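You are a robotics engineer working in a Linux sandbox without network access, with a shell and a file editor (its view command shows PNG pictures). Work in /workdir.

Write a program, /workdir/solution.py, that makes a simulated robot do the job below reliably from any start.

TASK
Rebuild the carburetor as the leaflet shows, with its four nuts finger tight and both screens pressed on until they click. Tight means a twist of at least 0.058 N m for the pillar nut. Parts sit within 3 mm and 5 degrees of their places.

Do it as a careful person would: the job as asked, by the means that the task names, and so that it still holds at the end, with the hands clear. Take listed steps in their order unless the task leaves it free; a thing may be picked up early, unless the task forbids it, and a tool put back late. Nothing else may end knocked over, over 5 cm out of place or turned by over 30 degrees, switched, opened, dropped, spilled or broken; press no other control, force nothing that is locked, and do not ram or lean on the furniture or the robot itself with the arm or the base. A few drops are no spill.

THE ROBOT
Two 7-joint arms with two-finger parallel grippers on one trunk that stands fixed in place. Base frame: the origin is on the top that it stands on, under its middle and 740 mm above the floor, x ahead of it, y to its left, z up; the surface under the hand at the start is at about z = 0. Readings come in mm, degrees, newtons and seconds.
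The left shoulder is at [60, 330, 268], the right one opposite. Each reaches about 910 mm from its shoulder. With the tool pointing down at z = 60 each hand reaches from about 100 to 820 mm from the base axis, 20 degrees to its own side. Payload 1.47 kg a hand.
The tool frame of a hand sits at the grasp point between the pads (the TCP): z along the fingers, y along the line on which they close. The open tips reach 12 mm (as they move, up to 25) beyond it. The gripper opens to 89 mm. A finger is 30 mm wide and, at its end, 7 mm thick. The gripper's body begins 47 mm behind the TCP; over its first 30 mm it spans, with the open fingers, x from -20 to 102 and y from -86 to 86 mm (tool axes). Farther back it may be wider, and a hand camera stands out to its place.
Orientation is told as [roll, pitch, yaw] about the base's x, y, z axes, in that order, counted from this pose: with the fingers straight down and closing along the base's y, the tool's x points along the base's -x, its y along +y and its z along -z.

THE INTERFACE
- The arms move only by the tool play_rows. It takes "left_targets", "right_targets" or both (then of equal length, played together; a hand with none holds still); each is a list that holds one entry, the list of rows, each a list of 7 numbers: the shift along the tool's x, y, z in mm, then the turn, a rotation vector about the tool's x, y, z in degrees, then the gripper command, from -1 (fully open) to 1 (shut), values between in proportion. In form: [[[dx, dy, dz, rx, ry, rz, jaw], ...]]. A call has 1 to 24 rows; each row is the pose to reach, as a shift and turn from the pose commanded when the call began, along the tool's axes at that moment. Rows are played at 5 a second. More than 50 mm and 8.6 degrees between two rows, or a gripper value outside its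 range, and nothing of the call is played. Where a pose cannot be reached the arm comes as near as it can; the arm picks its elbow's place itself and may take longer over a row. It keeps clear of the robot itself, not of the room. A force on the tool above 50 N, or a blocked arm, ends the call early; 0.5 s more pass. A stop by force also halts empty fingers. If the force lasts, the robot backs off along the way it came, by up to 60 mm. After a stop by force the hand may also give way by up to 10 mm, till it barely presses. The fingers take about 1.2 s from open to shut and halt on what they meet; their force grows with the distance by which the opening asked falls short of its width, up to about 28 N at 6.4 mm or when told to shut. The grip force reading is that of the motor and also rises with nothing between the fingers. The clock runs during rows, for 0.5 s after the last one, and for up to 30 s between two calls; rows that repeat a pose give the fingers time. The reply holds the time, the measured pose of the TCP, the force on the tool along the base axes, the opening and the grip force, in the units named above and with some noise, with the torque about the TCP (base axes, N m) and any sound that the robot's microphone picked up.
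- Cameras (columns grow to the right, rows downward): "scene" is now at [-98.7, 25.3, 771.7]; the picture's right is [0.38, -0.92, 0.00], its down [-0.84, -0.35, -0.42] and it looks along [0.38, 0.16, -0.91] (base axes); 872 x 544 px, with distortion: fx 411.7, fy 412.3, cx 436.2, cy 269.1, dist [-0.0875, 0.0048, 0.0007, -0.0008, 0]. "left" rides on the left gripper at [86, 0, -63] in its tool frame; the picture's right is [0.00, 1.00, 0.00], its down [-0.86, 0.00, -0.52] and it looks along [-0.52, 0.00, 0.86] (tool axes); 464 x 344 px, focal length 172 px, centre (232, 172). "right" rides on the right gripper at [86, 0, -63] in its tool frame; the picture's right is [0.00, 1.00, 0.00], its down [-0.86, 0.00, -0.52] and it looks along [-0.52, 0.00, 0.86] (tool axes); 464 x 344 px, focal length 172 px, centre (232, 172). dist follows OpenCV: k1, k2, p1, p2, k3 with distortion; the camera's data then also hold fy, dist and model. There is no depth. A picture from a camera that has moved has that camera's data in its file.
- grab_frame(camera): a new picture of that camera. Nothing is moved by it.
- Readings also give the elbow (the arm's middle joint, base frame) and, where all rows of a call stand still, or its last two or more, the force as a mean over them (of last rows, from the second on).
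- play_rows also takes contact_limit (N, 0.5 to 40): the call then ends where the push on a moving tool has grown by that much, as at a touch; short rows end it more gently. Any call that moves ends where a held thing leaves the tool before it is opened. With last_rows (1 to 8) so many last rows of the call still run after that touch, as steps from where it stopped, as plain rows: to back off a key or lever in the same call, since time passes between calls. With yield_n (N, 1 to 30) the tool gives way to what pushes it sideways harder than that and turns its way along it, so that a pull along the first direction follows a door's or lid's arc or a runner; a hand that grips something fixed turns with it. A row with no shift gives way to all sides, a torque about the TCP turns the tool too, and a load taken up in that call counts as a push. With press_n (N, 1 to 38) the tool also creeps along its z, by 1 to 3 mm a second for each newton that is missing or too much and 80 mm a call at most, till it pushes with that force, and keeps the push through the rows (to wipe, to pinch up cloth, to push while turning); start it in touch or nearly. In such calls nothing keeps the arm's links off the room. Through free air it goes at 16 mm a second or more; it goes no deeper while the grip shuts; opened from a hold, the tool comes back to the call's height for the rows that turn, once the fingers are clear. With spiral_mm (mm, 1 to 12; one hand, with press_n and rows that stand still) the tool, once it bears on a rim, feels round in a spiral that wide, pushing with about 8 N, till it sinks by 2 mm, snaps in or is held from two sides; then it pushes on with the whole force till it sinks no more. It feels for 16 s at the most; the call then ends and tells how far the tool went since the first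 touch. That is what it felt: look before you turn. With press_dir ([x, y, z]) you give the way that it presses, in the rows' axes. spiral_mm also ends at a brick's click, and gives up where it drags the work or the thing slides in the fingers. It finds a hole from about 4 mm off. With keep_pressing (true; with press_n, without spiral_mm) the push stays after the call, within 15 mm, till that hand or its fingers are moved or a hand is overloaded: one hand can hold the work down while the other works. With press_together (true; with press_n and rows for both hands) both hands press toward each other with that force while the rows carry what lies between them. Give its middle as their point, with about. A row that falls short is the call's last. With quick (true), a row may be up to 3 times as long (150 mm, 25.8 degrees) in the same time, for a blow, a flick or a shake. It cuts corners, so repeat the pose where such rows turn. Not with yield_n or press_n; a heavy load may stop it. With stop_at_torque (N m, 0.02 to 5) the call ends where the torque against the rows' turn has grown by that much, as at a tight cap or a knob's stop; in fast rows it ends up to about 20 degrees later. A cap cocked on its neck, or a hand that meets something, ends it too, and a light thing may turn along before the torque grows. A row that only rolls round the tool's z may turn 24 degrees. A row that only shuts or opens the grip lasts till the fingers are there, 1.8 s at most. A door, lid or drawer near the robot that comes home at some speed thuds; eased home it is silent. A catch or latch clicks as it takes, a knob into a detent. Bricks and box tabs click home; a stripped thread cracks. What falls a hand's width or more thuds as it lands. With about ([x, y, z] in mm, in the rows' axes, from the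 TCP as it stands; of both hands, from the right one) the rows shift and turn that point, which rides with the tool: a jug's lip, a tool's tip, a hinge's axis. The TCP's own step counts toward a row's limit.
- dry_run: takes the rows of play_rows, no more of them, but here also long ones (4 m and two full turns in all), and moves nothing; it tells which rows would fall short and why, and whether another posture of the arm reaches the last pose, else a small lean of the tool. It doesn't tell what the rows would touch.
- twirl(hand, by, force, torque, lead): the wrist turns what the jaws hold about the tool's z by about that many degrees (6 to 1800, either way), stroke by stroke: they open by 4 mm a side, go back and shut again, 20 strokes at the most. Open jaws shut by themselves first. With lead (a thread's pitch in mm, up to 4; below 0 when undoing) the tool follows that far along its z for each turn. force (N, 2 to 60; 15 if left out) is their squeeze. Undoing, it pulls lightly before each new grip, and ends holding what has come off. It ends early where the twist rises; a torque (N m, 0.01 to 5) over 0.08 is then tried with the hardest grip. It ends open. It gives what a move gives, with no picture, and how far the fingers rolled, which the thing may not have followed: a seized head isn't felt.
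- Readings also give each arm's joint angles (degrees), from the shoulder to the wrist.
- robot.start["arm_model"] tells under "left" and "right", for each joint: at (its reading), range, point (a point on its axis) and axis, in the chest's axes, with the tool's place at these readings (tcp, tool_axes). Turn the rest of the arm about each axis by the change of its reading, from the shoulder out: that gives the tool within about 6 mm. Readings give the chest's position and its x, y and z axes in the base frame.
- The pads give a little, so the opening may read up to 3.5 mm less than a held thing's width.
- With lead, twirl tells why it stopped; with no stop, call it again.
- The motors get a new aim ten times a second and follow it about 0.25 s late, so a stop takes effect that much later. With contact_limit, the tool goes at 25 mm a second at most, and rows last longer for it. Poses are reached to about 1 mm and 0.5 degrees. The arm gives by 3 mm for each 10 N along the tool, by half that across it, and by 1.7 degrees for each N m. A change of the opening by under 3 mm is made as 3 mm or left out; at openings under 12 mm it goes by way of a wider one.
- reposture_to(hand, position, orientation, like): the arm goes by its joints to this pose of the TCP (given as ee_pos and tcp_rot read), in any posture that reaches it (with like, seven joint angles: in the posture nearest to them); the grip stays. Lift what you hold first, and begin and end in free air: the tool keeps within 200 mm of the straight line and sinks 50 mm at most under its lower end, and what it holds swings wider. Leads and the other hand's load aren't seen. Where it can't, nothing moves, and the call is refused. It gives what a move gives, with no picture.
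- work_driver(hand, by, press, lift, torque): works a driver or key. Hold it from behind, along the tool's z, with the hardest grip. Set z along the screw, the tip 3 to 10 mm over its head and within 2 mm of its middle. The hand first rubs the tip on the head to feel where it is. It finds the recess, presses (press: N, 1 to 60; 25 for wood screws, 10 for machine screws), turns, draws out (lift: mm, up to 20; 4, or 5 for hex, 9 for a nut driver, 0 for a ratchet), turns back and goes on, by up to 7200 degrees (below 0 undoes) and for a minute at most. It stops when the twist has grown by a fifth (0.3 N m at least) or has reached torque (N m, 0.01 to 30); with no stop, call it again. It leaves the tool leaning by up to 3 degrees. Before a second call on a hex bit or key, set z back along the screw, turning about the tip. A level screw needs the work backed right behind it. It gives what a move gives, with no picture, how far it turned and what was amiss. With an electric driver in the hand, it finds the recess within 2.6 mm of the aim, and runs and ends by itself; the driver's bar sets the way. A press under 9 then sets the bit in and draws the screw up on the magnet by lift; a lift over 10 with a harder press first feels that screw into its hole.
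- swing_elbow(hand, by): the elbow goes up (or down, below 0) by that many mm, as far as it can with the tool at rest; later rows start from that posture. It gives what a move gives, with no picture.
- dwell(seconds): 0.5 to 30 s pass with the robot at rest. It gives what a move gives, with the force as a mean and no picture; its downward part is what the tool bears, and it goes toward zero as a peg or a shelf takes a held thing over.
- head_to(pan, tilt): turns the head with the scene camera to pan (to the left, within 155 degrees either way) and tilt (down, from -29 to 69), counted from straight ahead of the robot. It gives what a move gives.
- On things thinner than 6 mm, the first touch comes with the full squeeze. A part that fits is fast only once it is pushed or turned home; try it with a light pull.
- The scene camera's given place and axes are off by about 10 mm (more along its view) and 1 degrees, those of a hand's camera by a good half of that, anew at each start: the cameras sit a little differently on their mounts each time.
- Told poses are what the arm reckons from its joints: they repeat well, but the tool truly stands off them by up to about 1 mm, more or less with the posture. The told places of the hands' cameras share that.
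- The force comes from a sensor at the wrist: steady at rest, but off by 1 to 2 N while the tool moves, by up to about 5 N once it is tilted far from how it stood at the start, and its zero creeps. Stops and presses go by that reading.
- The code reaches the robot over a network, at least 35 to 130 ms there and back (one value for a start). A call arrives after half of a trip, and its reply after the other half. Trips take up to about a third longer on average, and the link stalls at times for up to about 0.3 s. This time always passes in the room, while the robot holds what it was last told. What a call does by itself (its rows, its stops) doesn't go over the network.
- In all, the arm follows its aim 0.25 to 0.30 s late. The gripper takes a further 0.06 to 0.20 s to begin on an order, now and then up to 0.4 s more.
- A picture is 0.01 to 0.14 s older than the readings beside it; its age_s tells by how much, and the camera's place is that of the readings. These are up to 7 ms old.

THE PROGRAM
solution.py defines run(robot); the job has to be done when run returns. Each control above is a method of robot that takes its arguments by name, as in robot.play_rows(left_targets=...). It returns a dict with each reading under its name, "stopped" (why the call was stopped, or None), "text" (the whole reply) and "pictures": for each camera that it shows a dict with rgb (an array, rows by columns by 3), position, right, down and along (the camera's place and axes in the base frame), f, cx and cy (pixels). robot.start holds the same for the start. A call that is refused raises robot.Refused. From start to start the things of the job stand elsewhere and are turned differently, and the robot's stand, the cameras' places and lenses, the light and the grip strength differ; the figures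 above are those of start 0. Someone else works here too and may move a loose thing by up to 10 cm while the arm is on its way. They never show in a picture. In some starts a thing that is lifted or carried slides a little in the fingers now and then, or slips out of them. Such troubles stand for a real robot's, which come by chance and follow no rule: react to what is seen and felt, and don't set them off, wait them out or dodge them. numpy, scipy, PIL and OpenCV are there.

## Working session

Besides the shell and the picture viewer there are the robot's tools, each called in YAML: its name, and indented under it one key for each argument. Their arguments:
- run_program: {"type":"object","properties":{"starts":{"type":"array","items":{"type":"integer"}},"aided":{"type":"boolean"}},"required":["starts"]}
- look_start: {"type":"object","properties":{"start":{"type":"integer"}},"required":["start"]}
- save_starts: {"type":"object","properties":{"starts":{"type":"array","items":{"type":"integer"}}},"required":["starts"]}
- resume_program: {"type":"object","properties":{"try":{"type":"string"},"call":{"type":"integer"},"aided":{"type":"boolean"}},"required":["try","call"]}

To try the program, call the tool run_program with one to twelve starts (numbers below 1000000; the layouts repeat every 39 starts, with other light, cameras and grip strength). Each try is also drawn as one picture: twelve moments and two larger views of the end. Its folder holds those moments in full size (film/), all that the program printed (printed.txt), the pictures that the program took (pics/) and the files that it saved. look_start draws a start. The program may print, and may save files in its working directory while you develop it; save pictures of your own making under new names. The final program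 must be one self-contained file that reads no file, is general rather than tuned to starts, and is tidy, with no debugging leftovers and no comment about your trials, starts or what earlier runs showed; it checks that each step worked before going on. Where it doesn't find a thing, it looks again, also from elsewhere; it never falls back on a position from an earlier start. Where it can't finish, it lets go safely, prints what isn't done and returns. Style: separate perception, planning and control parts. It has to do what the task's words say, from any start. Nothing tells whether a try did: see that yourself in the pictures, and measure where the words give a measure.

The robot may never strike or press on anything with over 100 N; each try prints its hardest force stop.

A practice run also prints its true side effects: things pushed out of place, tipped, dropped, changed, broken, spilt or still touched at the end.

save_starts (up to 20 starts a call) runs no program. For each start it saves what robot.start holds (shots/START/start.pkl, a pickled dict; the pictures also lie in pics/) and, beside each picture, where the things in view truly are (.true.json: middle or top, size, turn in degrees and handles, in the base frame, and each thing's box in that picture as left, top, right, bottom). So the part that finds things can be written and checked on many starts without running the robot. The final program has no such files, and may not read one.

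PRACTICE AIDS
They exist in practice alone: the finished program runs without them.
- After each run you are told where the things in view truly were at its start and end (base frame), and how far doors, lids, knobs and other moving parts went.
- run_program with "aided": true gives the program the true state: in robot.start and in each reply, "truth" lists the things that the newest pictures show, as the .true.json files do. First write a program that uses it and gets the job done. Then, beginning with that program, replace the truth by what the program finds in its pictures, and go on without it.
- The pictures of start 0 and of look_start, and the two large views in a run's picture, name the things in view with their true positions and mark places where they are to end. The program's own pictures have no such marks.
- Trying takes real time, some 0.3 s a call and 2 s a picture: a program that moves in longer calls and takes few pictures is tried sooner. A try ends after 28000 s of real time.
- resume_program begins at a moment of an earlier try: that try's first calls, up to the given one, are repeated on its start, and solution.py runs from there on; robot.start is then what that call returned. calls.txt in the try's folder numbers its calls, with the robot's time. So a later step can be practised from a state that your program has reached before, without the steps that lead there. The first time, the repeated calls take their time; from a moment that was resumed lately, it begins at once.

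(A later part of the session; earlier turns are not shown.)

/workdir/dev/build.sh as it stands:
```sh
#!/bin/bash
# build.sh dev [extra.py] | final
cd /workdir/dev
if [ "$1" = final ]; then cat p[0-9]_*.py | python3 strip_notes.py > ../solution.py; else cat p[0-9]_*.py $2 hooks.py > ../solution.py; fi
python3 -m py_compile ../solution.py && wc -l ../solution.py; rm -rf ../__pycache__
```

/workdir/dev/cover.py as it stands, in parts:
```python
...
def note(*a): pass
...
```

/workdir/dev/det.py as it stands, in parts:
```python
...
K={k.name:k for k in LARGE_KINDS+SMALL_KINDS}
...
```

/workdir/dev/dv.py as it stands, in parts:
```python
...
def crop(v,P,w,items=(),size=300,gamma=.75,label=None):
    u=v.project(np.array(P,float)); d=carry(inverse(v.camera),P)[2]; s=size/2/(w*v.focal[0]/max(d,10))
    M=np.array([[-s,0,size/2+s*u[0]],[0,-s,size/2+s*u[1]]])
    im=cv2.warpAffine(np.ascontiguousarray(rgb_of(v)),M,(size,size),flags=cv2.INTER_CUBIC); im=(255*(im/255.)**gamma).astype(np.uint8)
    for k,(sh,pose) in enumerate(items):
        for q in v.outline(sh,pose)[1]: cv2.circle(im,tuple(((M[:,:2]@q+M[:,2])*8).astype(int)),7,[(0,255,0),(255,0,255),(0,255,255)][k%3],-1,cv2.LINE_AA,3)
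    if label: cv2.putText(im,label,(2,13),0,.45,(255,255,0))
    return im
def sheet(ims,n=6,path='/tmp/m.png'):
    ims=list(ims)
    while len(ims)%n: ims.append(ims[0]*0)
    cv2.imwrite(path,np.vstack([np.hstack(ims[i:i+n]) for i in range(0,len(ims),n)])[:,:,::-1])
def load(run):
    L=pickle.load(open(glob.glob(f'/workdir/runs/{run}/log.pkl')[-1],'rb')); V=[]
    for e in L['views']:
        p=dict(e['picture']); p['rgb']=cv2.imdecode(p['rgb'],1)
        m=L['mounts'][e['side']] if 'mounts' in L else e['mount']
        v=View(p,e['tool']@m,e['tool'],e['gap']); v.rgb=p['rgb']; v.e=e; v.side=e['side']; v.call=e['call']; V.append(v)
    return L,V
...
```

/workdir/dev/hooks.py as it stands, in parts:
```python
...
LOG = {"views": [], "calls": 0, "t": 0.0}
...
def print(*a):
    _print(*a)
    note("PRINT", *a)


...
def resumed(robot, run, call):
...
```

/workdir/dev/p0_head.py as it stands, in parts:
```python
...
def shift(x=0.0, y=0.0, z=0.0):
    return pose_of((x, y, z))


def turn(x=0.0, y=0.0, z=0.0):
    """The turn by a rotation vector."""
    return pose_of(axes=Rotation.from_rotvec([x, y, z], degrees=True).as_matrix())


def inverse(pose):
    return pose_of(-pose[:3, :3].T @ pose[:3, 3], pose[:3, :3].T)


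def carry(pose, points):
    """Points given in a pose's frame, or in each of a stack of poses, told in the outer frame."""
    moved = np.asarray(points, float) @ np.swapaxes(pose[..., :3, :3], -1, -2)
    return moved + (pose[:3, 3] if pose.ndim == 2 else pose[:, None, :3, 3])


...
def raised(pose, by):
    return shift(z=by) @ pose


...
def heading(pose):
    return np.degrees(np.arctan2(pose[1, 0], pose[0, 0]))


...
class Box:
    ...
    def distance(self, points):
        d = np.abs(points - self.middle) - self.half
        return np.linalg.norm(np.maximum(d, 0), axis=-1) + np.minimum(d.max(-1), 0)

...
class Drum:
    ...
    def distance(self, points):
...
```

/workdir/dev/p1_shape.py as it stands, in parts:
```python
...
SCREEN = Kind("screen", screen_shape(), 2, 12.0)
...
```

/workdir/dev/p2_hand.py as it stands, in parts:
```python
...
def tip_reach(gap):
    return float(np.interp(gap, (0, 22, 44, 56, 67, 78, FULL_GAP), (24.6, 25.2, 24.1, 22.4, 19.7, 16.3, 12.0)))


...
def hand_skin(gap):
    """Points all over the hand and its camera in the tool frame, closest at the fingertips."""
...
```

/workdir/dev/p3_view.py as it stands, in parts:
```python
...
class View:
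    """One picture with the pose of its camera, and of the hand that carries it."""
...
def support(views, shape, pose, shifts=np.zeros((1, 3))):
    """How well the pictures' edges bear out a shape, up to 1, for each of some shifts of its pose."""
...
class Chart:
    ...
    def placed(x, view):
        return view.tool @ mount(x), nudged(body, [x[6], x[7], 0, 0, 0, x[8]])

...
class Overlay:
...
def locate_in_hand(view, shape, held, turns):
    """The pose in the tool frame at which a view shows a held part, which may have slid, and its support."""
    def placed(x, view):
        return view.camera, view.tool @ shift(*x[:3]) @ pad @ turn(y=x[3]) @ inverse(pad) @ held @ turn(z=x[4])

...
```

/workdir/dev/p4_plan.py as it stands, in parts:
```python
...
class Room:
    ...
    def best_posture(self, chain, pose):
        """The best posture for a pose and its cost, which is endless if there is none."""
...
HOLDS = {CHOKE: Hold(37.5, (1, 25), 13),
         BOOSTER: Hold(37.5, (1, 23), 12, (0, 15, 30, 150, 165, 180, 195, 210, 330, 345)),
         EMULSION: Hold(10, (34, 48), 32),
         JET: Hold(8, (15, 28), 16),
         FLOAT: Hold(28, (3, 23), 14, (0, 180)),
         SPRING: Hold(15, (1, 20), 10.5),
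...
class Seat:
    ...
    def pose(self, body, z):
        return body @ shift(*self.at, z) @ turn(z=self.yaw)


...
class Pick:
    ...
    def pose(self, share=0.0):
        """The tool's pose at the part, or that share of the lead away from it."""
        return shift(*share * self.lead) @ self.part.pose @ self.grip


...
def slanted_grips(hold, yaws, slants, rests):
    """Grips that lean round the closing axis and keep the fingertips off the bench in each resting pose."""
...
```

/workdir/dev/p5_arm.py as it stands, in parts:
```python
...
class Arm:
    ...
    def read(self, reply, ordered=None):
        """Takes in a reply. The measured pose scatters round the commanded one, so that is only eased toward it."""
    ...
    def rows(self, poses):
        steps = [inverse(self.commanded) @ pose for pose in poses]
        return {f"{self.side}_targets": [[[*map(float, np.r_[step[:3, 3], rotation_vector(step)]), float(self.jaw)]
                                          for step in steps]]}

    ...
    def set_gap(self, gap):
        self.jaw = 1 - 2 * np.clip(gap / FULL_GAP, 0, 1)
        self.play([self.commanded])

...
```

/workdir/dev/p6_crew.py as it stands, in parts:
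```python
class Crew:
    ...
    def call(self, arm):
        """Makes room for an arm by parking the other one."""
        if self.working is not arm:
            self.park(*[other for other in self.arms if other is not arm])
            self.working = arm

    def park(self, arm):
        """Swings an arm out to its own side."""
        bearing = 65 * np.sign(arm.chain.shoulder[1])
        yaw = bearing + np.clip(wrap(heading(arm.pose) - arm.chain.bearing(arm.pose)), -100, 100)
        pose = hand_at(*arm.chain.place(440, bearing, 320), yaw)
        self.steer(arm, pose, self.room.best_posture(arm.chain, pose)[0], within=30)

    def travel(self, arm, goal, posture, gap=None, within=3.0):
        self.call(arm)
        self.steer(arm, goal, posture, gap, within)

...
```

View /tmp/m.png

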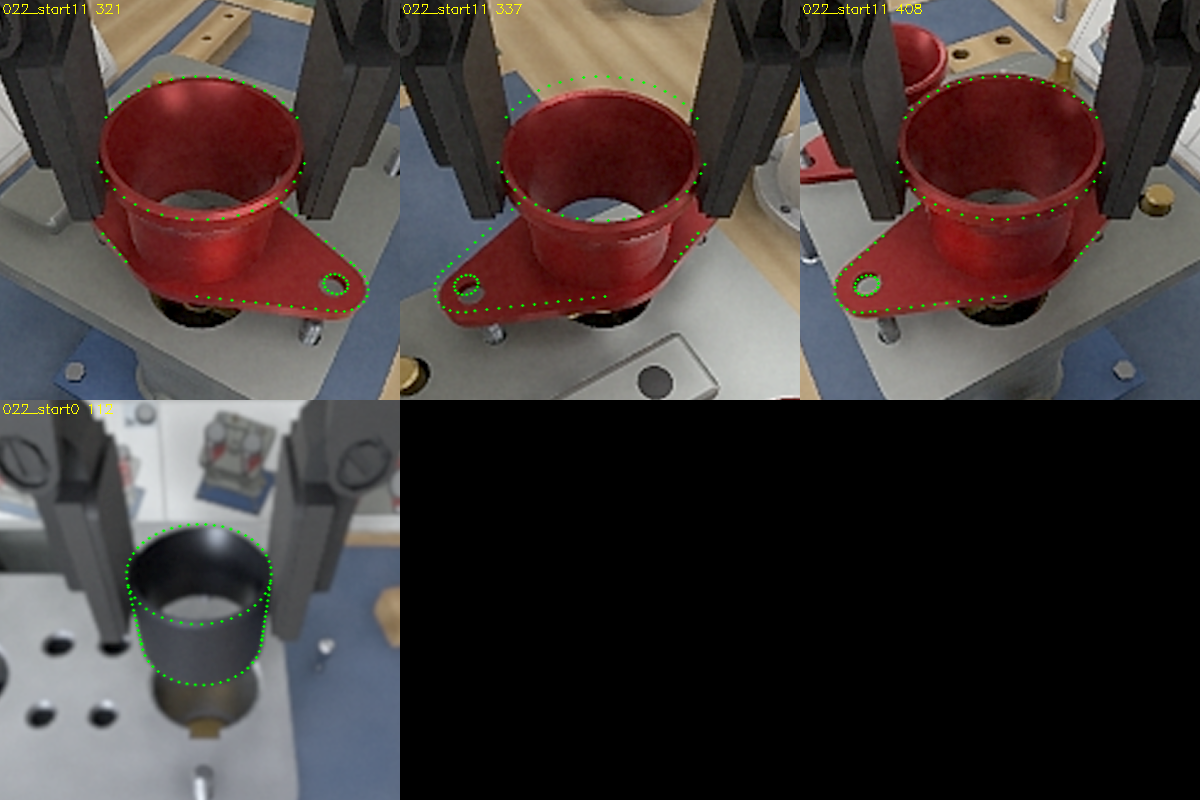

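```bash
cd /workdir/dev; cat > hov.py <<'EOF'
exec(open('det.py').read())
def hovers(pattern='022_*'):
    for d in sorted(glob.glob('/workdir/runs/'+pattern)):
        run=os.path.basename(d)
        if not os.path.exists(d+'/log.pkl'): continue
        L=pickle.load(open(d+'/log.pkl','rb'))
        for e in L['views']:
            if e.get('role')=='hover':
                p=dict(e['picture']); p['rgb']=cv2.imdecode(p['rgb'],1)
                v=View(p,e['tool']@e['mount'],e['tool'],e['gap']); v.rgb=p['rgb']; v.e=e; v.run=run; v.call=e['call']; v.white=L['whites'][e['side']]
                yield v,K[e['kind']],e['held']
EOF
cat > /tmp/b.py <<'EOF'
exec(open('hov.py').read())
from collections import defaultdict
D=defaultdict(list); ims=[]
for v,k,held in hovers():
    pad=shift(z=tip_reach(v.gap)-6)
    dx,dz=np.arange(-6,6.1,.75),np.arange(-3,12.1,.75)
    S=np.stack(np.meshgrid(dx,[0.],dz),-1).reshape(-1,3)
    best=[]
    for a in range(-15,16,3):
        sc=support([v],k.shape,v.tool@pad@turn(y=a)@inverse(pad)@held,S@v.tool[:3,:3].T)
        best.append((sc.max(),a,S[sc.argmax()]))
    s,a,d=max(best,key=lambda b:b[0]); s0=support([v],k.shape,v.tool@locate_in_hand(v,k.shape,held,k.period>60)[0])[0]
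    D[k.name].append(f'{s0:.2f}/{s:.2f}({d[0]:.0f},{d[2]:.0f},{a})')
    if s>s0+0.17: ims.append(crop(v,(v.tool@held)[:3,3]+[0,0,k.level/2],max(30,k.shape.radius*1.2),[(k.shape,v.tool@held),(k.shape,v.tool@shift(*d)@pad@turn(y=a)@inverse(pad)@held)],label=f'{v.run[4:]} {v.call} {s0:.2f} {s:.2f} {d[0]:.0f},{d[2]:.0f},{a}'))
for k,v in D.items(): print(k,*v)
sheet(ims,5)
EOF
python3 - < /tmp/b.py
```

```text
choke tube 0.68/0.71(0,-1,-3) 0.65/0.72(0,1,-3) 0.63/0.68(1,1,-3) 0.64/0.66(0,-1,3) 0.64/0.68(1,-2,3) 0.73/0.78(-3,2,0) 0.72/0.78(-3,2,3) 0.70/0.78(-1,0,3) 0.29/0.74(0,3,3) 0.69/0.76(-2,2,3) 0.69/0.74(-1,0,3) 0.74/0.77(-2,1,3) 0.69/0.73(-2,1,3) 0.68/0.69(-1,1,3) 0.60/0.75(-4,4,0) 0.58/0.75(-2,4,3) 0.67/0.79(-3,2,3)
booster venturi 0.70/0.69(-2,2,0) 0.80/0.80(0,0,0) 0.80/0.81(-2,2,0) 0.77/0.81(-2,3,0) 0.81/0.82(-2,2,0) 0.81/0.81(-2,2,0) 0.78/0.81(-1,0,0) 0.79/0.80(-1,1,0) 0.69/0.67(1,0,0) 0.77/0.79(-2,2,0) 0.78/0.79(1,-1,0) 0.80/0.80(0,1,0) 0.71/0.73(-1,2,0) 0.78/0.80(-2,3,0) 0.81/0.82(-2,2,0) 0.82/0.83(-2,2,0)
emulsion tube 0.57/0.64(-3,1,-3) 0.67/0.69(2,-2,3) 0.40/0.43(-5,6,3) 0.70/0.70(-2,2,3) 0.52/0.62(-6,4,3) 0.55/0.67(-6,4,3) 0.57/0.75(-6,4,3) 0.47/0.60(-6,4,3) 0.44/0.48(4,-3,9) 0.56/0.60(2,-1,9) 0.60/0.73(-6,5,6) 0.46/0.57(-2,2,6) 0.51/0.64(-4,4,9) 0.52/0.63(-5,5,12) 0.59/0.64(-6,4,0) 0.47/0.64(-6,4,6)
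idle jet 0.18/0.43(2,-2,12) 0.43/0.68(-5,6,15) 0.44/0.62(-6,8,12) 0.04/0.67(-4,1,-15) 0.22/0.57(-6,5,9) 0.60/0.60(-4,4,3) 0.30/0.55(-4,4,9) 0.38/0.57(-6,5,6) 0.58/0.68(-2,2,6) 0.06/0.50(-6,3,9) 0.43/0.48(2,-1,9) 0.38/0.50(-6,4,0) 0.47/0.66(-6,7,12) 0.27/0.21(0,12,-15) 0.24/0.50(-6,5,6) 0.58/0.77(-1,0,3)
float 0.87/0.87(-1,1,0) 0.86/0.87(-3,3,-3) 0.84/0.85(-1,3,-3) 0.90/0.89(0,1,0) 0.87/0.89(-2,2,0) 0.93/0.92(0,0,0) 0.81/0.82(-2,2,0) 0.89/0.90(-1,1,0)
pump spring 0.40/0.58(-3,4,9) 0.30/0.46(-4,6,6) 0.50/0.51(-6,7,3) 0.38/0.62(-4,4,9) 0.46/0.50(2,-3,3) 0.40/0.46(-6,8,12) 0.28/0.40(0,2,-3) 0.15/0.26(-6,-1,-15)
pump plunger 0.75/0.79(-4,2,6) 0.47/0.50(-5,7,3) 0.49/0.49(-2,2,0) 0.76/0.79(-3,2,3) 0.58/0.66(-6,6,6) 0.67/0.73(-6,5,6) 0.72/0.75(-5,5,3) 0.50/0.50(-6,6,0)
cover 0.79/0.78(0,1,0) 0.77/0.77(0,0,0) 0.82/0.81(0,0,0) 0.81/0.80(0,0,0) 0.84/0.83(1,0,0) 0.83/0.82(0,0,0) 0.79/0.76(1,0,0) 0.82/0.81(0,0,0)
trumpet 0.82/0.80(0,2,0) 0.71/0.75(-3,3,0) 0.76/0.80(-1,2,0) 0.83/0.89(-1,1,3) 0.77/0.80(0,0,3) 0.75/0.74(2,1,-3) 0.79/0.79(-1,2,0) 0.22/0.75(2,4,0) 0.79/0.76(-1,0,0) 0.83/0.82(-1,1,3) 0.78/0.78(-1,2,0) 0.82/0.79(1,0,0) 0.79/0.78(1,-1,0) 0.83/0.80(0,0,3) 0.83/0.80(-1,1,0) 0.75/0.76(1,0,0) 0.82/0.80(0,1,0)
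pillar nut 0.56/0.62(1,-2,0) 0.59/0.64(-2,3,3) 0.52/0.52(-2,3,3) 0.42/0.47(-2,10,-6) 0.47/0.52(-1,-1,3) 0.49/0.53(-1,-1,3) 0.59/0.59(2,-2,0) 0.49/0.56(-5,-3,12) 0.51/0.68(-4,-1,9) 0.51/0.60(-4,0,9) 0.51/0.64(-2,2,3) 0.54/0.63(0,10,-9) 0.64/0.62(-2,0,3) 0.49/0.63(0,2,3) 0.56/0.67(0,1,3) 0.59/0.66(3,-2,0) 0.64/0.66(2,-2,0) 0.52/0.57(2,8,-9) 0.48/0.64(-2,2,3) 0.40/0.38(-2,10,-6) 0.56/0.63(3,-3,0) 0.47/0.52(-6,6,6) 0.58/0.65(3,-3,0) 0.56/0.61(2,-2,0) 0.58/0.64(0,-2,3) 0.62/0.68(-1,-1,3) 0.41/0.45(-2,2,3) 0.47/0.54(-2,4,-3) 0.70/0.71(2,-2,0) 0.36/0.47(-2,1,3) 0.49/0.60(-5,-2,15) 0.62/0.68(-5,4,6)
screen 0.38/0.65(-6,7,-6) 0.27/0.55(-6,7,-9) 0.43/0.64(-4,6,-6) 0.44/0.62(-4,5,-6) 0.28/0.58(-4,4,-9) 0.31/0.50(-2,2,-6) 0.36/0.60(-4,6,-6) 0.33/0.59(-5,5,-9) 0.45/0.61(-5,7,-6) 0.40/0.62(-5,6,-6) 0.41/0.59(-3,4,-6) 0.39/0.51(-6,7,-9) 0.46/0.66(-5,7,-9) 0.33/0.51(-4,5,-6) 0.45/0.60(-5,6,-6)
```

View /tmp/m.png

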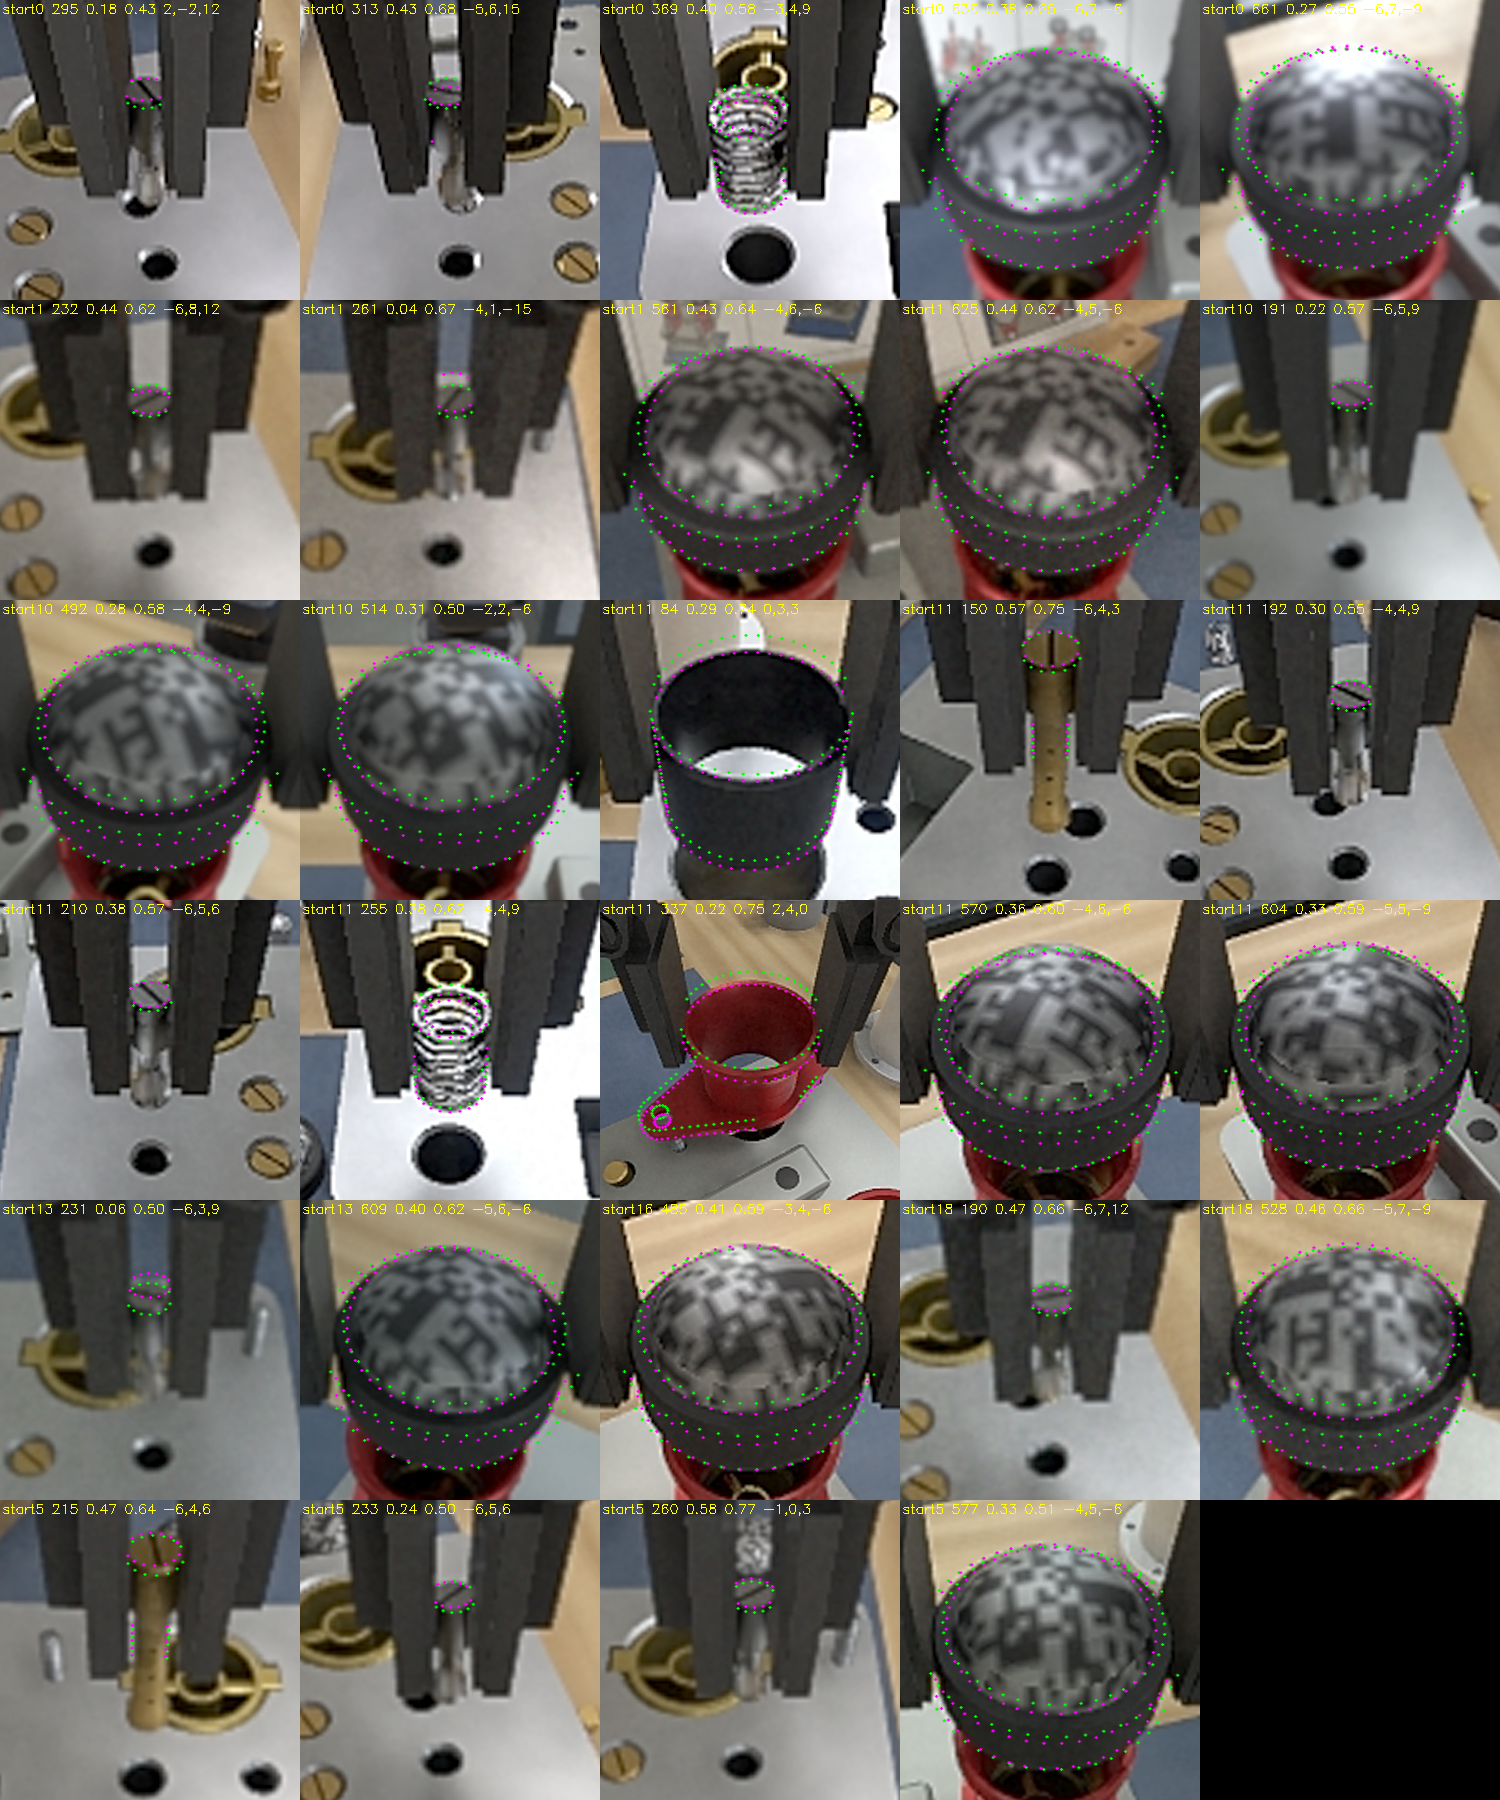

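```bash
cd /workdir/runs; for d in 020_* 022_*; do python3 - $d <<'EOF'
import sys,re
d=sys.argv[1]
T={int(l.split()[0]):float(l.split()[1]) for l in open(d+'/calls.txt') if l[0].isdigit()}
L=open(d+'/notes.txt').read().split('\n'); kind=None; out=[]
for l in L:
    if 'PLAN' in l: kind=l.split('PLAN ')[1].split(' [')[0]
    if 'gripped' in l and kind=='screen':
        n=int(l[1:].split()[0]); out.append(f"{l.split('gripped')[1].strip()} dt={T.get(n,0)-T.get(n-1,0):.1f}")
print(d,*out,sep='\n   ')
EOF
done; grep -h "pressed\|touched" 022_*/notes.txt | cut -c1-100
```

```text
020_start4
   52.4 2.2 [0.  0.  0.8] [0.01 0.05 0.22] dt=1.2
   52.4 2.3 [ 0.  -0.3  2.6] [ 0.29 -0.02  0.68] dt=1.2
022_start0
   52.0 2.6 [0.5 1.9 0.7] [ 0.1  -0.19  0.35] dt=1.2
   52.0 2.9 [0.5 1.1 1.8] [0.34 0.16 1.28] dt=1.2
022_start1
   52.0 2.0 [-0.3  0.6  1.5] [-0.22  0.01 -0.04] dt=1.2
   51.5 3.8 [-0.3  0.   1.3] [-0.41  0.36  0.56] dt=1.2
   58.8 0.7 [-0.6  0.3 -0.2] [0.11 0.34 0.5 ] dt=2.0
   52.5 2.6 [-0.4  0.2  0.5] [ 0.3  -0.16  0.52] dt=1.2
022_start10
   52.0 2.3 [-0.9 -0.9  0.6] [-0.01  0.11  0.19] dt=1.2
   52.0 1.6 [-0.6 -1.1  0.4] [-0.05 -0.12  0.07] dt=1.2
022_start11
   52.7 2.4 [-0.2  0.9  0.8] [0.3  0.03 0.03] dt=1.2
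   52.5 2.9 [-1.1  1.   1.7] [0.16 0.65 0.9 ] dt=1.2
   52.5 3.6 [-1.1 -0.2  3.3] [0.57 0.18 1.1 ] dt=1.2
   52.7 1.7 [-0.7  0.   1.1] [-0.18  0.06  0.8 ] dt=1.3
022_start13
   52.4 2.6 [-0.5  1.2  1.9] [0.82 0.04 0.78] dt=1.2
   61.6 0.4 [-0.4  0.3 -0.6] [-0.25  0.12  0.73] dt=1.7
   52.4 2.7 [-1.   0.5  0.6] [-0.2  -0.16  0.52] dt=1.3
022_start16
   52.5 1.5 [0.  0.  0.7] [-0.01  0.1   0.58] dt=1.3
022_start18
   52.4 2.6 [0.5 0.5 1.3] [ 0.03 -0.22 -0.19] dt=1.2
   52.4 1.4 [0.1 0.2 2.4] [0.41 0.22 1.33] dt=1.1
022_start5
   52.0 1.8 [0.4 0.9 0.8] [0.42 0.13 0.28] dt=1.2
   52.0 2.4 [-0.1  1.1  1.7] [0.57 0.03 0.77] dt=1.2
[644 1678s]  touched 58.77
[646 1682s]  pressed True 56.83 [-5.5  6.8 21.6] snap
[669 1722s]  touched 58.55
[671 1726s]  pressed True 56.93 [-4.6  9.  22.1] snap
[569 1650s]  touched 58.57
[571 1655s]  pressed True 56.82 [-5.4  7.  21.4] snap
[633 1766s]  touched 58.54
[635 1770s]  pressed True 57.24 [-1.8 -2.5  4.1] snap
[500 1497s]  touched 58.95
[502 1502s]  pressed True 57.23 [-6.9 -9.7 21. ] snap
[522 1536s]  touched 59.25
[524 1541s]  pressed True 57.31 [-8.9 -7.  22. ] snap
[578 1546s]  touched 58.34
[580 1551s]  pressed True 56.51 [-8.4 -2.2 21.1] snap
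[612 1613s]  touched 58.07
[614 1617s]  pressed True 56.44 [-8.9 -0.1 20.6] snap
[568 1806s]  touched 61.25
[569 1809s]  pressed True 56.74 [-3.1  0.  15.4] snap
[617 1910s]  touched 58.84
[619 1914s]  pressed True 57.32 [-5.6  4.1 20.5] snap
[493 1937s]  touched 58.47
[495 1942s]  pressed True 56.94 [-7.4 -0.3 21.1] snap
[514 1925s]  touched 58.47
[516 1930s]  pressed True 56.35 [-5.3 -0.2 21.1] snap
[536 1965s]  touched 58.67
[538 1970s]  pressed True 56.53 [-6.2 -0.7 21.5] snap
[585 1656s]  touched 58.07
[587 1660s]  pressed True 56.13 [-6.2  5.9 19.6] snap
[607 1698s]  touched 58.05
[609 1703s]  pressed True 56.12 [-6.6  6.5 19.9] snap
```

```bash
cd /workdir/dev; ls ../runs/022_start16/state_*; cat > x1.py <<'EOF'


def run(robot):
    f = resumed(robot, "022_start16", 496)
    crew, room = f.crew, f.room
    part = next(t for t in room.things if t.kind is SCREEN and t not in f.placed.values())
    hold = replace(HOLDS[SCREEN], spare=5, tips=3.5)
    skin = hand_skin(hold.open_gap)
    column = room.columns[crew.arms[0].chain]
    for arm in crew.arms:
        crew.call(arm)
        crew.park(arm)
        note("parked", arm.side, arm.posture, room.best_posture(arm.chain, arm.pose))
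        like = room.best_posture(arm.chain, arm.pose)[0]
        try:
            r = arm.read(robot.reposture_to(hand=arm.side, position=[float(v) for v in arm.pose[:3, 3]], orientation=[float(v) for v in LOG["reply"][arm.side + "_tcp_rot"]], like=[float(v) for v in like]))
            note("repostured", arm.posture, r["text"][-200:])
        except robot.Refused as e:
            note("refused", e)
        arm.set_gap(hold.open_gap)
        for yaws in ((85, 92, 99, 106, 113), (247, 254, 261, 268)):
            first = True
            for yaw in yaws:
                for slant in (42, 49, 56, 63):
                    G = slanted_grips(hold, [yaw - heading(part.pose)], [slant], [np.eye(4)])
                    if not G:
                        continue
                    poses, costs = G[0]
                    P = carry(part.pose @ poses, skin)
                    dc, db = column.distance(P).min(1), np.min([t.distance(P).min(1) for t in [room.body, *f.placed.values()]], axis=0)
                    k = (dc + db - 0.1 * costs).argmax()
                    g = part.pose @ poses[k]
                    if first:
                        hover = raised(g @ shift(z=-150), 40)
                        try:
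                            crew.travel(arm, hover, room.best_posture(arm.chain, hover)[0], hold.open_gap, within=10)
                        except Setback as e:
                            note("travel", e)
                        note("at", arm.pose[:3, 3], arm.posture)
                        first = False
                    text = robot.dry_run(**arm.rows([g @ shift(z=-d) for d in (100, 60, 30, 20, 10, 0)]))["text"]
                    dd = [column.distance(carry(g @ shift(z=-d), skin)).min() for d in (30, 20, 10, 0)]
                    note(arm.side, yaw, slant, "col", np.round(dd), "body", round(db[k]), "floor", round(P[k][:, 2].min(), 1), text[:150].replace("\n", " "))
EOF
./build.sh dev x1.py
```

```text
../runs/022_start16/state_106.pkl
../runs/022_start16/state_134.pkl
../runs/022_start16/state_151.pkl
../runs/022_start16/state_171.pkl
../runs/022_start16/state_189.pkl
../runs/022_start16/state_218.pkl
../runs/022_start16/state_234.pkl
../runs/022_start16/state_257.pkl
../runs/022_start16/state_273.pkl
../runs/022_start16/state_291.pkl
../runs/022_start16/state_308.pkl
../runs/022_start16/state_327.pkl
../runs/022_start16/state_352.pkl
../runs/022_start16/state_388.pkl
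../runs/022_start16/state_429.pkl
../runs/022_start16/state_468.pkl
../runs/022_start16/state_496.pkl
../runs/022_start16/state_52.pkl
../runs/022_start16/state_72.pkl
../runs/022_start16/state_90.pkl
2308 ../solution.py
```

resume_program:
  try: "022_start16"
  call: 496

```text
start 16: the program ran to its end; ended at 2020 s after 89 calls; force stops 0; side effects: none; picture: runs/023_start16/film.png
truly, at the start (base frame, mm): choke tube middle [278.0, 194.0, 13.0], turned -68.0 degrees; choke tube middle [53.0, 94.0, 13.0], turned 164.0 degrees; booster venturi middle [301.0, 72.0, 12.0], turned 105.0 degrees; booster venturi middle [373.0, 450.0, 12.0], turned -128.0 degrees; emulsion tube middle [480.0, 221.0, 28.0], turned -83.0 degrees; emulsion tube middle [486.0, 175.0, 28.0], turned -74.0 degrees; idle jet middle [398.0, 127.0, 14.0], turned -1.0 degrees; fuel float middle [380.0, -24.0, 17.0], turned 6.0 degrees; pump spring middle [221.0, 23.0, 10.0], turned 22.0 degrees; pump plunger middle [103.0, 85.0, 18.0], turned -27.0 degrees; carburetor cover middle [210.0, 520.0, 17.0], turned 132.0 degrees; air trumpet middle [269.0, 718.0, 18.0], turned 36.0 degrees; air trumpet middle [452.0, 658.0, 18.0], turned -88.0 degrees; pillar nut middle [351.0, 643.0, 25.0], turned -128.0 degrees; pillar nut middle [418.0, 248.0, 25.0], turned 118.0 degrees; pillar nut middle [375.0, 551.0, 25.0], turned 153.0 degrees
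truly, at the end (base frame, mm): choke tube middle [305.0, 280.0, 80.0], turned 62.0 degrees; booster venturi middle [305.0, 370.0, 105.0], turned 90.0 degrees; booster venturi middle [305.0, 280.0, 105.0], turned -90.0 degrees; fuel float middle [375.0, 349.0, 99.0], turned 92.0 degrees; pump spring middle [377.0, 281.0, 84.0], turned 90.0 degrees; carburetor cover middle [325.0, 325.0, 135.0], turned -90.0 degrees; air trumpet middle [305.0, 280.0, 142.0], turned -90.0 degrees; air trumpet middle [305.0, 370.0, 142.0], turned -89.0 degrees; pillar nut middle [347.0, 370.0, 153.0], turned -159.0 degrees; pillar nut middle [263.0, 280.0, 153.0], turned 80.0 degrees; pillar nut middle [263.0, 370.0, 153.0], turned 142.0 degrees; pillar nut middle [347.0, 280.0, 153.0], turned -159.0 degrees; gauze screen middle [172.0, 315.0, 12.0], turned 5.0 degrees; gauze screen middle [305.0, 370.0, 165.0], turned -94.0 degrees; yellow tray middle [345.0, 943.0, 18.0], turned -90.0 degrees; nut block middle [465.0, 560.0, 8.0], turned -90.0 degrees
```

```bash
cd /workdir/runs; cat 023_start16/notes.txt | sed 's/hand would fall short: //; s/another posture.*//; s/the arm would meet the robot.s body/MEET/' | cut -c1-170
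```

```text
[497 1947s] parked left [  35.8   23.8 -114.2  109.    22.2   82.   -58.3] (array([-56.52,  -7.67,  -8.12, 110.03,  -0.73,  77.59, -39.  ]), np.float64(0.0022550846241500
[498 1950s] repostured [-55.1  -7.8  -9.5 110.1  -1.   77.4 -38.9] 2.2, -47.3, 110.2, -9.3, 78.1, -92.3]
right_elbow: [25.0, -361.8, 562.1]
chest position: [-0.2, 0.1, 268.0]
chest axes: [[1.0, 0.0, 0.0], [0.0, 1.0, 0.0], [0.0, 0.0, 1.0]]
head pan, tilt: [43.4, 63.7]
[500 1956s] at [163.4 206.8 181.1] [-11.3 -92.3  70.2 149.3  30.9 107.5  92. ]
[501 1956s] left 85 42 col [12.  7.  1. -4.] body 18 floor 1.4 left row 2, 3, 4, 5, 6 (row 2: MEET; short by 9.0 mm and 0.0 degrees; no clear posture reaches t
[502 1956s] left 85 49 col [17. 13.  8.  2.] body 20 floor 2.0 left row 3, 4, 5, 6 (row 3: MEET; short by 25.0 mm and 0.0 degrees; no clear posture reaches the
[503 1956s] left 85 56 col [18. 12.  8.  6.] body 21 floor 1.8 left row 3, 4, 5, 6 (row 3: MEET; short by 18.0 mm and 0.0 degrees; no clear posture reaches the
[504 1956s] left 85 63 col [17. 12.  8.  6.] body 21 floor 1.7 left row 3, 4, 5, 6 (row 3: MEET; short by 13.0 mm and 0.0 degrees; no clear posture reaches the
[505 1956s] left 92 42 col [19. 16. 12.  6.] body 14 floor 1.4 left row 3, 4, 5, 6 (row 3: MEET; short by 30.0 mm and 0.0 degrees; no clear posture reaches the
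[506 1956s] left 92 49 col [20. 17. 12.  8.] body 14 floor 6.0 left row 3, 4, 5, 6 (row 3: MEET; short by 16.0 mm and 0.0 degrees; no clear posture reaches the
[507 1956s] left 92 56 col [23. 18. 13.  8.] body 14 floor 4.8 left row 3, 4, 5, 6 (row 3: MEET; short by 6.0 mm and 0.0 degrees; no clear posture reaches the 
[508 1956s] left 92 63 col [23. 18. 12.  8.] body 14 floor 3.7 left row 4, 5, 6 (row 4: MEET; short by 12.0 mm and 0.0 degrees; no clear posture reaches the la
[509 1956s] left 99 42 col [20. 17. 15. 10.] body 8 floor 7.4 left row 3, 4, 5, 6 (row 3: MEET; short by 30.0 mm and 0.0 degrees; no clear posture reaches the
[510 1956s] left 99 49 col [23. 19. 15. 10.] body 7 floor 6.0 left row 3, 4, 5, 6 (row 3: MEET; short by 8.0 mm and 0.0 degrees; no clear posture reaches the 
[511 1956s] left 99 56 col [28. 22. 16. 11.] body 5 floor 4.8 left row 4, 5, 6 (row 4: MEET; short by 9.0 mm and 0.0 degrees; no clear posture reaches the las
[512 1956s] left 99 63 col [28. 21. 16. 11.] body 5 floor 3.7 left row 4, 5, 6 (row 4: MEET; short by 4.0 mm and 0.0 degrees; no clear posture reaches the las
[513 1956s] left 106 42 col [24. 20. 16. 11.] body 3 floor 7.4 left row 3, 4, 5, 6 (row 3: MEET; short by 18.0 mm and 0.0 degrees; no clear posture reaches the
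[514 1956s] left 106 49 col [28. 23. 17. 11.] body 1 floor 6.0 left row 4, 5, 6 (row 4: MEET; short by 10.0 mm and 0.0 degrees; no clear posture reaches the la
[515 1956s] left 106 56 col [32. 26. 19. 13.] body -1 floor 4.8 left row 5, 6 (row 5: MEET; short by 11.0 mm and 0.0 degrees; no clear posture reaches the last 
[516 1956s] left 106 63 col [33. 25. 19. 13.] body -2 floor 3.7 left row 5, 6 (row 5: MEET; short by 7.0 mm and 0.0 degrees; no clear posture reaches the last p
[517 1956s] left 113 42 col [27. 23. 18. 11.] body -2 floor 7.4 left row 4, 5, 6 (row 4: MEET; short by 10.0 mm and 0.0 degrees; no clear posture reaches the la
[518 1956s] left 113 49 col [31. 26. 20. 12.] body -3 floor 6.0 left row 4, 5, 6 (row 4: MEET; short by 4.0 mm and 0.0 degrees; no clear posture reaches the las
[519 1956s] left 113 56 col [36. 30. 22. 14.] body -6 floor 4.8 left row 5, 6 (row 5: MEET; short by 6.0 mm and 0.0 degrees; no clear posture reaches the last p
[520 1956s] left 113 63 col [38. 30. 22. 15.] body -8 floor 3.7 left row 6 (row 6: MEET; short by 13.0 mm and 0.0 degrees; no clear posture reaches the last pos
[523 1971s] at [213.4 411.2 185.6] [ 42.6 -96.6 -70.  144.8 -32.8 112.2 -89.1]
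[524 1971s] left 247 42 col [20. 17. 14. 10.] body -2 floor 7.4 left row 3, 4, 5, 6 (row 3: MEET; short by 23.0 mm and 0.0 degrees; no clear posture reaches the
[525 1971s] left 247 49 col [23. 19. 15. 10.] body -4 floor 6.0 left row 3, 4, 5, 6 (row 3: MEET; short by 14.0 mm and 0.0 degrees; no clear posture reaches the
[526 1971s] left 247 56 col [26. 20. 15. 10.] body -6 floor 4.8 left row 3, 4, 5, 6 (row 3: MEET; short by 6.0 mm and 0.0 degrees; no clear posture reaches the 
[527 1971s] left 247 63 col [26. 20. 15.  9.] body -7 floor 3.7 left row 4, 5, 6 (row 4: MEET; short by 11.0 mm and 0.0 degrees; no clear posture reaches the la
[528 1971s] left 254 42 col [18. 15. 10.  5.] body 2 floor 1.4 left row 3, 4, 5, 6 (row 3: MEET; short by 29.0 mm and 0.0 degrees; no clear posture reaches the
[529 1971s] left 254 49 col [19. 17. 12.  7.] body 1 floor 6.0 left row 3, 4, 5, 6 (row 3: MEET; short by 24.0 mm and 0.0 degrees; no clear posture reaches the
[530 1971s] left 254 56 col [21. 17. 12.  7.] body -1 floor 4.8 left row 3, 4, 5, 6 (row 3: MEET; short by 16.0 mm and 0.0 degrees; no clear posture reaches the
[531 1971s] left 254 63 col [16. 11.  7.  5.] body 1 floor 1.7 left row 3, 4, 5, 6 (row 3: MEET; short by 21.0 mm and 0.0 degrees; no clear posture reaches the
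[532 1971s] left 261 42 col [11.  5.  0. -5.] body 7 floor 1.4 left row 2, 3, 4, 5, 6 (row 2: MEET; short by 15.0 mm and 0.0 degrees; no clear posture reaches 
[533 1971s] left 261 49 col [17. 13.  7.  1.] body 6 floor 2.0 left row 2, 3, 4, 5, 6 (row 2: MEET; short by 4.0 mm and 0.0 degrees; no clear posture reaches t
[534 1971s] left 261 56 col [17. 12.  8.  6.] body 5 floor 1.8 left row 3, 4, 5, 6 (row 3: MEET; short by 26.0 mm and 0.0 degrees; no clear posture reaches the
[535 1971s] left 261 63 col [13.  9.  6.  5.] body 6 floor 1.7 left row 3, 4, 5, 6 (row 3: MEET; short by 28.0 mm and 0.0 degrees; no clear posture reaches the
[536 1971s] left 268 42 col [ -1.  -5. -10. -13.] body 14 floor 1.4 left row 2, 3, 4, 5, 6 (row 2: MEET; short by 31.0 mm and 0.0 degrees; no clear posture reaches 
[537 1971s] left 268 49 col [ 7.  1. -4. -9.] body 14 floor 2.0 left row 2, 3, 4, 5, 6 (row 2: MEET; short by 21.0 mm and 0.0 degrees; no clear posture reaches 
[538 1971s] left 268 56 col [12.  7.  2. -5.] body 13 floor 1.8 left row 2, 3, 4, 5, 6 (row 2: MEET; short by 13.0 mm and 0.0 degrees; no clear posture reaches 
[539 1971s] left 268 63 col [10.  7.  5.  0.] body 13 floor 1.7 left row 2, 3, 4, 5, 6 (row 2: MEET; short by 5.0 mm and 0.0 degrees; no clear posture reaches t
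[542 1981s] parked right [-12.5 -12.  -47.2 110.1  -9.2  78.1 -92.3] (array([-57.43,  -7.8 ,  -6.87, 110.23,  -1.14,  77.38, -99.  ]), np.float64(0.0017325690388386246))
[543 1982s] repostured [-54.9  -8.   -9.3 110.5  -1.4  77.1 -98.7] -8.0, -9.3, 110.5, -1.4, 77.1, -98.7]
right_elbow: [58.9, -342.9, 564.8]
chest position: [-0.2, 0.1, 268.0]
chest axes: [[1.0, 0.0, 0.0], [0.0, 1.0, 0.0], [0.0, 0.0, 1.0]]
head pan, tilt: [43.4, 63.7]
[547 2004s] at [162.7 207.5 180.8] [ 22.9   7.6  61.2 140.9  30.1  -7.9 -35.1]
[548 2004s] right 85 42 col [12.  7.  1. -4.] body 18 floor 1.4 right row 2, 3, 4, 5, 6 (row 2: MEET; short by 5.0 mm and 0.0 degrees; no clear posture reaches 
[549 2004s] right 85 49 col [17. 13.  8.  2.] body 20 floor 2.0 right row 3, 4, 5, 6 (row 3: MEET; short by 26.0 mm and 0.0 degrees; no clear posture reaches th
[550 2004s] right 85 56 col [18. 12.  8.  6.] body 21 floor 1.8 right row 3, 4, 5, 6 (row 3: MEET; short by 20.0 mm and 0.0 degrees; no clear posture reaches th
[551 2004s] right 85 63 col [17. 12.  8.  6.] body 21 floor 1.7 right row 3, 4, 5, 6 (row 3: MEET; short by 14.0 mm and 0.0 degrees; no clear posture reaches th
[552 2004s] right 92 42 col [19. 16. 12.  6.] body 14 floor 1.4 right row 3, 4, 5, 6 (row 3: MEET; short by 22.0 mm and 0.0 degrees; no clear posture reaches th
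[553 2004s] right 92 49 col [20. 17. 12.  8.] body 14 floor 6.0 right row 3, 4, 5, 6 (row 3: MEET; short by 19.0 mm and 0.0 degrees; no clear posture reaches th
[554 2004s] right 92 56 col [23. 18. 13.  8.] body 14 floor 4.8 right row 3, 4, 5, 6 (row 3: MEET; short by 9.0 mm and 0.0 degrees; no clear posture reaches the
[555 2004s] right 92 63 col [23. 18. 12.  8.] body 14 floor 3.7 right row 3, 4, 5, 6 (row 3: MEET; short by 4.0 mm and 0.0 degrees; no clear posture reaches the
[556 2004s] right 99 42 col [20. 17. 15. 10.] body 8 floor 7.4 right row 3, 4, 5, 6 (row 3: MEET; short by 17.0 mm and 0.0 degrees; no clear posture reaches th
[557 2004s] right 99 49 col [23. 19. 15. 10.] body 7 floor 6.0 right row 3, 4, 5, 6 (row 3: MEET; short by 9.0 mm and 0.0 degrees; no clear posture reaches the
[558 2004s] right 99 56 col [28. 22. 16. 11.] body 5 floor 4.8 right row 4, 5, 6 (row 4: MEET; short by 10.0 mm and 0.0 degrees; no clear posture reaches the l
[559 2004s] right 99 63 col [28. 21. 16. 11.] body 5 floor 3.7 right row 4, 5, 6 (row 4: MEET; short by 6.0 mm and 0.0 degrees; no clear posture reaches the la
[560 2004s] right 106 42 col [24. 20. 16. 11.] body 3 floor 7.4 right row 3, 4, 5, 6 (row 3: MEET; short by 9.0 mm and 0.0 degrees; no clear posture reaches the
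[561 2004s] right 106 49 col [28. 23. 17. 11.] body 1 floor 6.0 right row 4, 5, 6 (row 4: MEET; short by 11.0 mm and 0.0 degrees; no clear posture reaches the l
[562 2004s] right 106 56 col [32. 26. 19. 13.] body -1 floor 4.8 right row 5, 6 (row 5: MEET; short by 12.0 mm and 0.0 degrees; no clear posture reaches the last
[563 2004s] right 106 63 col [33. 25. 19. 13.] body -2 floor 3.7 right row 5, 6 (row 5: MEET; short by 10.0 mm and 0.0 degrees; no clear posture reaches the last
[564 2004s] right 113 42 col [27. 23. 18. 11.] body -2 floor 7.4 right row 4, 5, 6 (row 4: MEET; short by 11.0 mm and 0.0 degrees; no clear posture reaches the l
[565 2004s] right 113 49 col [31. 26. 20. 12.] body -3 floor 6.0 right row 4, 5, 6 (row 4: MEET; short by 5.0 mm and 0.0 degrees; no clear posture reaches the la
[566 2004s] right 113 56 col [36. 30. 22. 14.] body -6 floor 4.8 right row 5, 6 (row 5: MEET; short by 8.0 mm and 0.0 degrees; no clear posture reaches the last 
[567 2004s] right 113 63 col [38. 30. 22. 15.] body -8 floor 3.7 right row 5, 6 (row 5: MEET; short by 4.0 mm and 0.0 degrees; no clear posture reaches the last 
[569 2017s] travel the right arm fell short on its way
[569 2017s] at [184.4 298.9 401. ] [ 93.2  54.   12.7  17.8 -55.5 111.3  85.8]
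[570 2017s] right 247 42 col [20. 17. 14. 10.] body -2 floor 7.4 right row 1, 2, 3, 4, 5, 6 (row 1: the arm is stretched; short by 303.0 mm and 108.0 degrees; no clear po
[571 2017s] right 247 49 col [23. 19. 15. 10.] body -4 floor 6.0 right row 1, 2, 3, 4, 5, 6 (row 1: the arm is stretched; short by 317.0 mm and 108.0 degrees; no clear po
[572 2017s] right 247 56 col [26. 20. 15. 10.] body -6 floor 4.8 right row 1, 2, 3, 4, 5, 6 (row 1: the arm is stretched; short by 331.0 mm and 109.0 degrees; no clear po
[573 2017s] right 247 63 col [26. 20. 15.  9.] body -7 floor 3.7 right row 1, 2, 3, 4, 5, 6 (row 1: the arm is stretched; short by 346.0 mm and 110.0 degrees; no clear po
[574 2017s] right 254 42 col [18. 15. 10.  5.] body 2 floor 1.4 right row 1, 2, 3, 4, 5, 6 (row 1: the arm is stretched; short by 309.0 mm and 101.0 degrees; no clear pos
[575 2017s] right 254 49 col [19. 17. 12.  7.] body 1 floor 6.0 right row 1, 2, 3, 4, 5, 6 (row 1: the arm is stretched; short by 317.0 mm and 101.0 degrees; no clear pos
[576 2017s] right 254 56 col [21. 17. 12.  7.] body -1 floor 4.8 right row 1, 2, 3, 4, 5, 6 (row 1: the arm is stretched; short by 332.0 mm and 102.0 degrees; no clear po
[577 2017s] right 254 63 col [16. 11.  7.  5.] body 1 floor 1.7 right row 1, 2, 3, 4, 5, 6 (row 1: the arm is stretched; short by 345.0 mm and 103.0 degrees; no clear pos
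[578 2017s] right 261 42 col [11.  5.  0. -5.] body 7 floor 1.4 right row 1, 2, 3, 4, 5, 6 (row 1: the arm is stretched; short by 310.0 mm and 94.0 degrees; no clear post
[579 2017s] right 261 49 col [17. 13.  7.  1.] body 6 floor 2.0 right row 1, 2, 3, 4, 5, 6 (row 1: the arm is stretched; short by 321.0 mm and 94.0 degrees; no clear post
[580 2017s] right 261 56 col [17. 12.  8.  6.] body 5 floor 1.8 right row 1, 2, 3, 4, 5, 6 (row 1: the arm is stretched; short by 336.0 mm and 95.0 degrees; no clear post
[581 2017s] right 261 63 col [13.  9.  6.  5.] body 6 floor 1.7 right row 1, 2, 3, 4, 5, 6 (row 1: the arm is stretched; short by 347.0 mm and 96.0 degrees; no clear post
[582 2017s] right 268 42 col [ -1.  -5. -10. -13.] body 14 floor 1.4 right row 1, 2, 3, 4, 5, 6 (row 1: the arm is stretched; short by 310.0 mm and 87.0 degrees; no clear
[583 2017s] right 268 49 col [ 7.  1. -4. -9.] body 14 floor 2.0 right row 1, 2, 3, 4, 5, 6 (row 1: the arm is stretched; short by 321.0 mm and 87.0 degrees; no clear pos
[584 2017s] right 268 56 col [12.  7.  2. -5.] body 13 floor 1.8 right row 1, 2, 3, 4, 5, 6 (row 1: the arm is stretched; short by 336.0 mm and 88.0 degrees; no clear pos
[585 2017s] right 268 63 col [10.  7.  5.  0.] body 13 floor 1.7 right row 1, 2, 3, 4, 5, 6 (row 1: the arm is stretched; short by 350.0 mm and 89.0 degrees; no clear pos
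[585 2017s] real 116.06 cpu 5.8 wall 09:15:19
```

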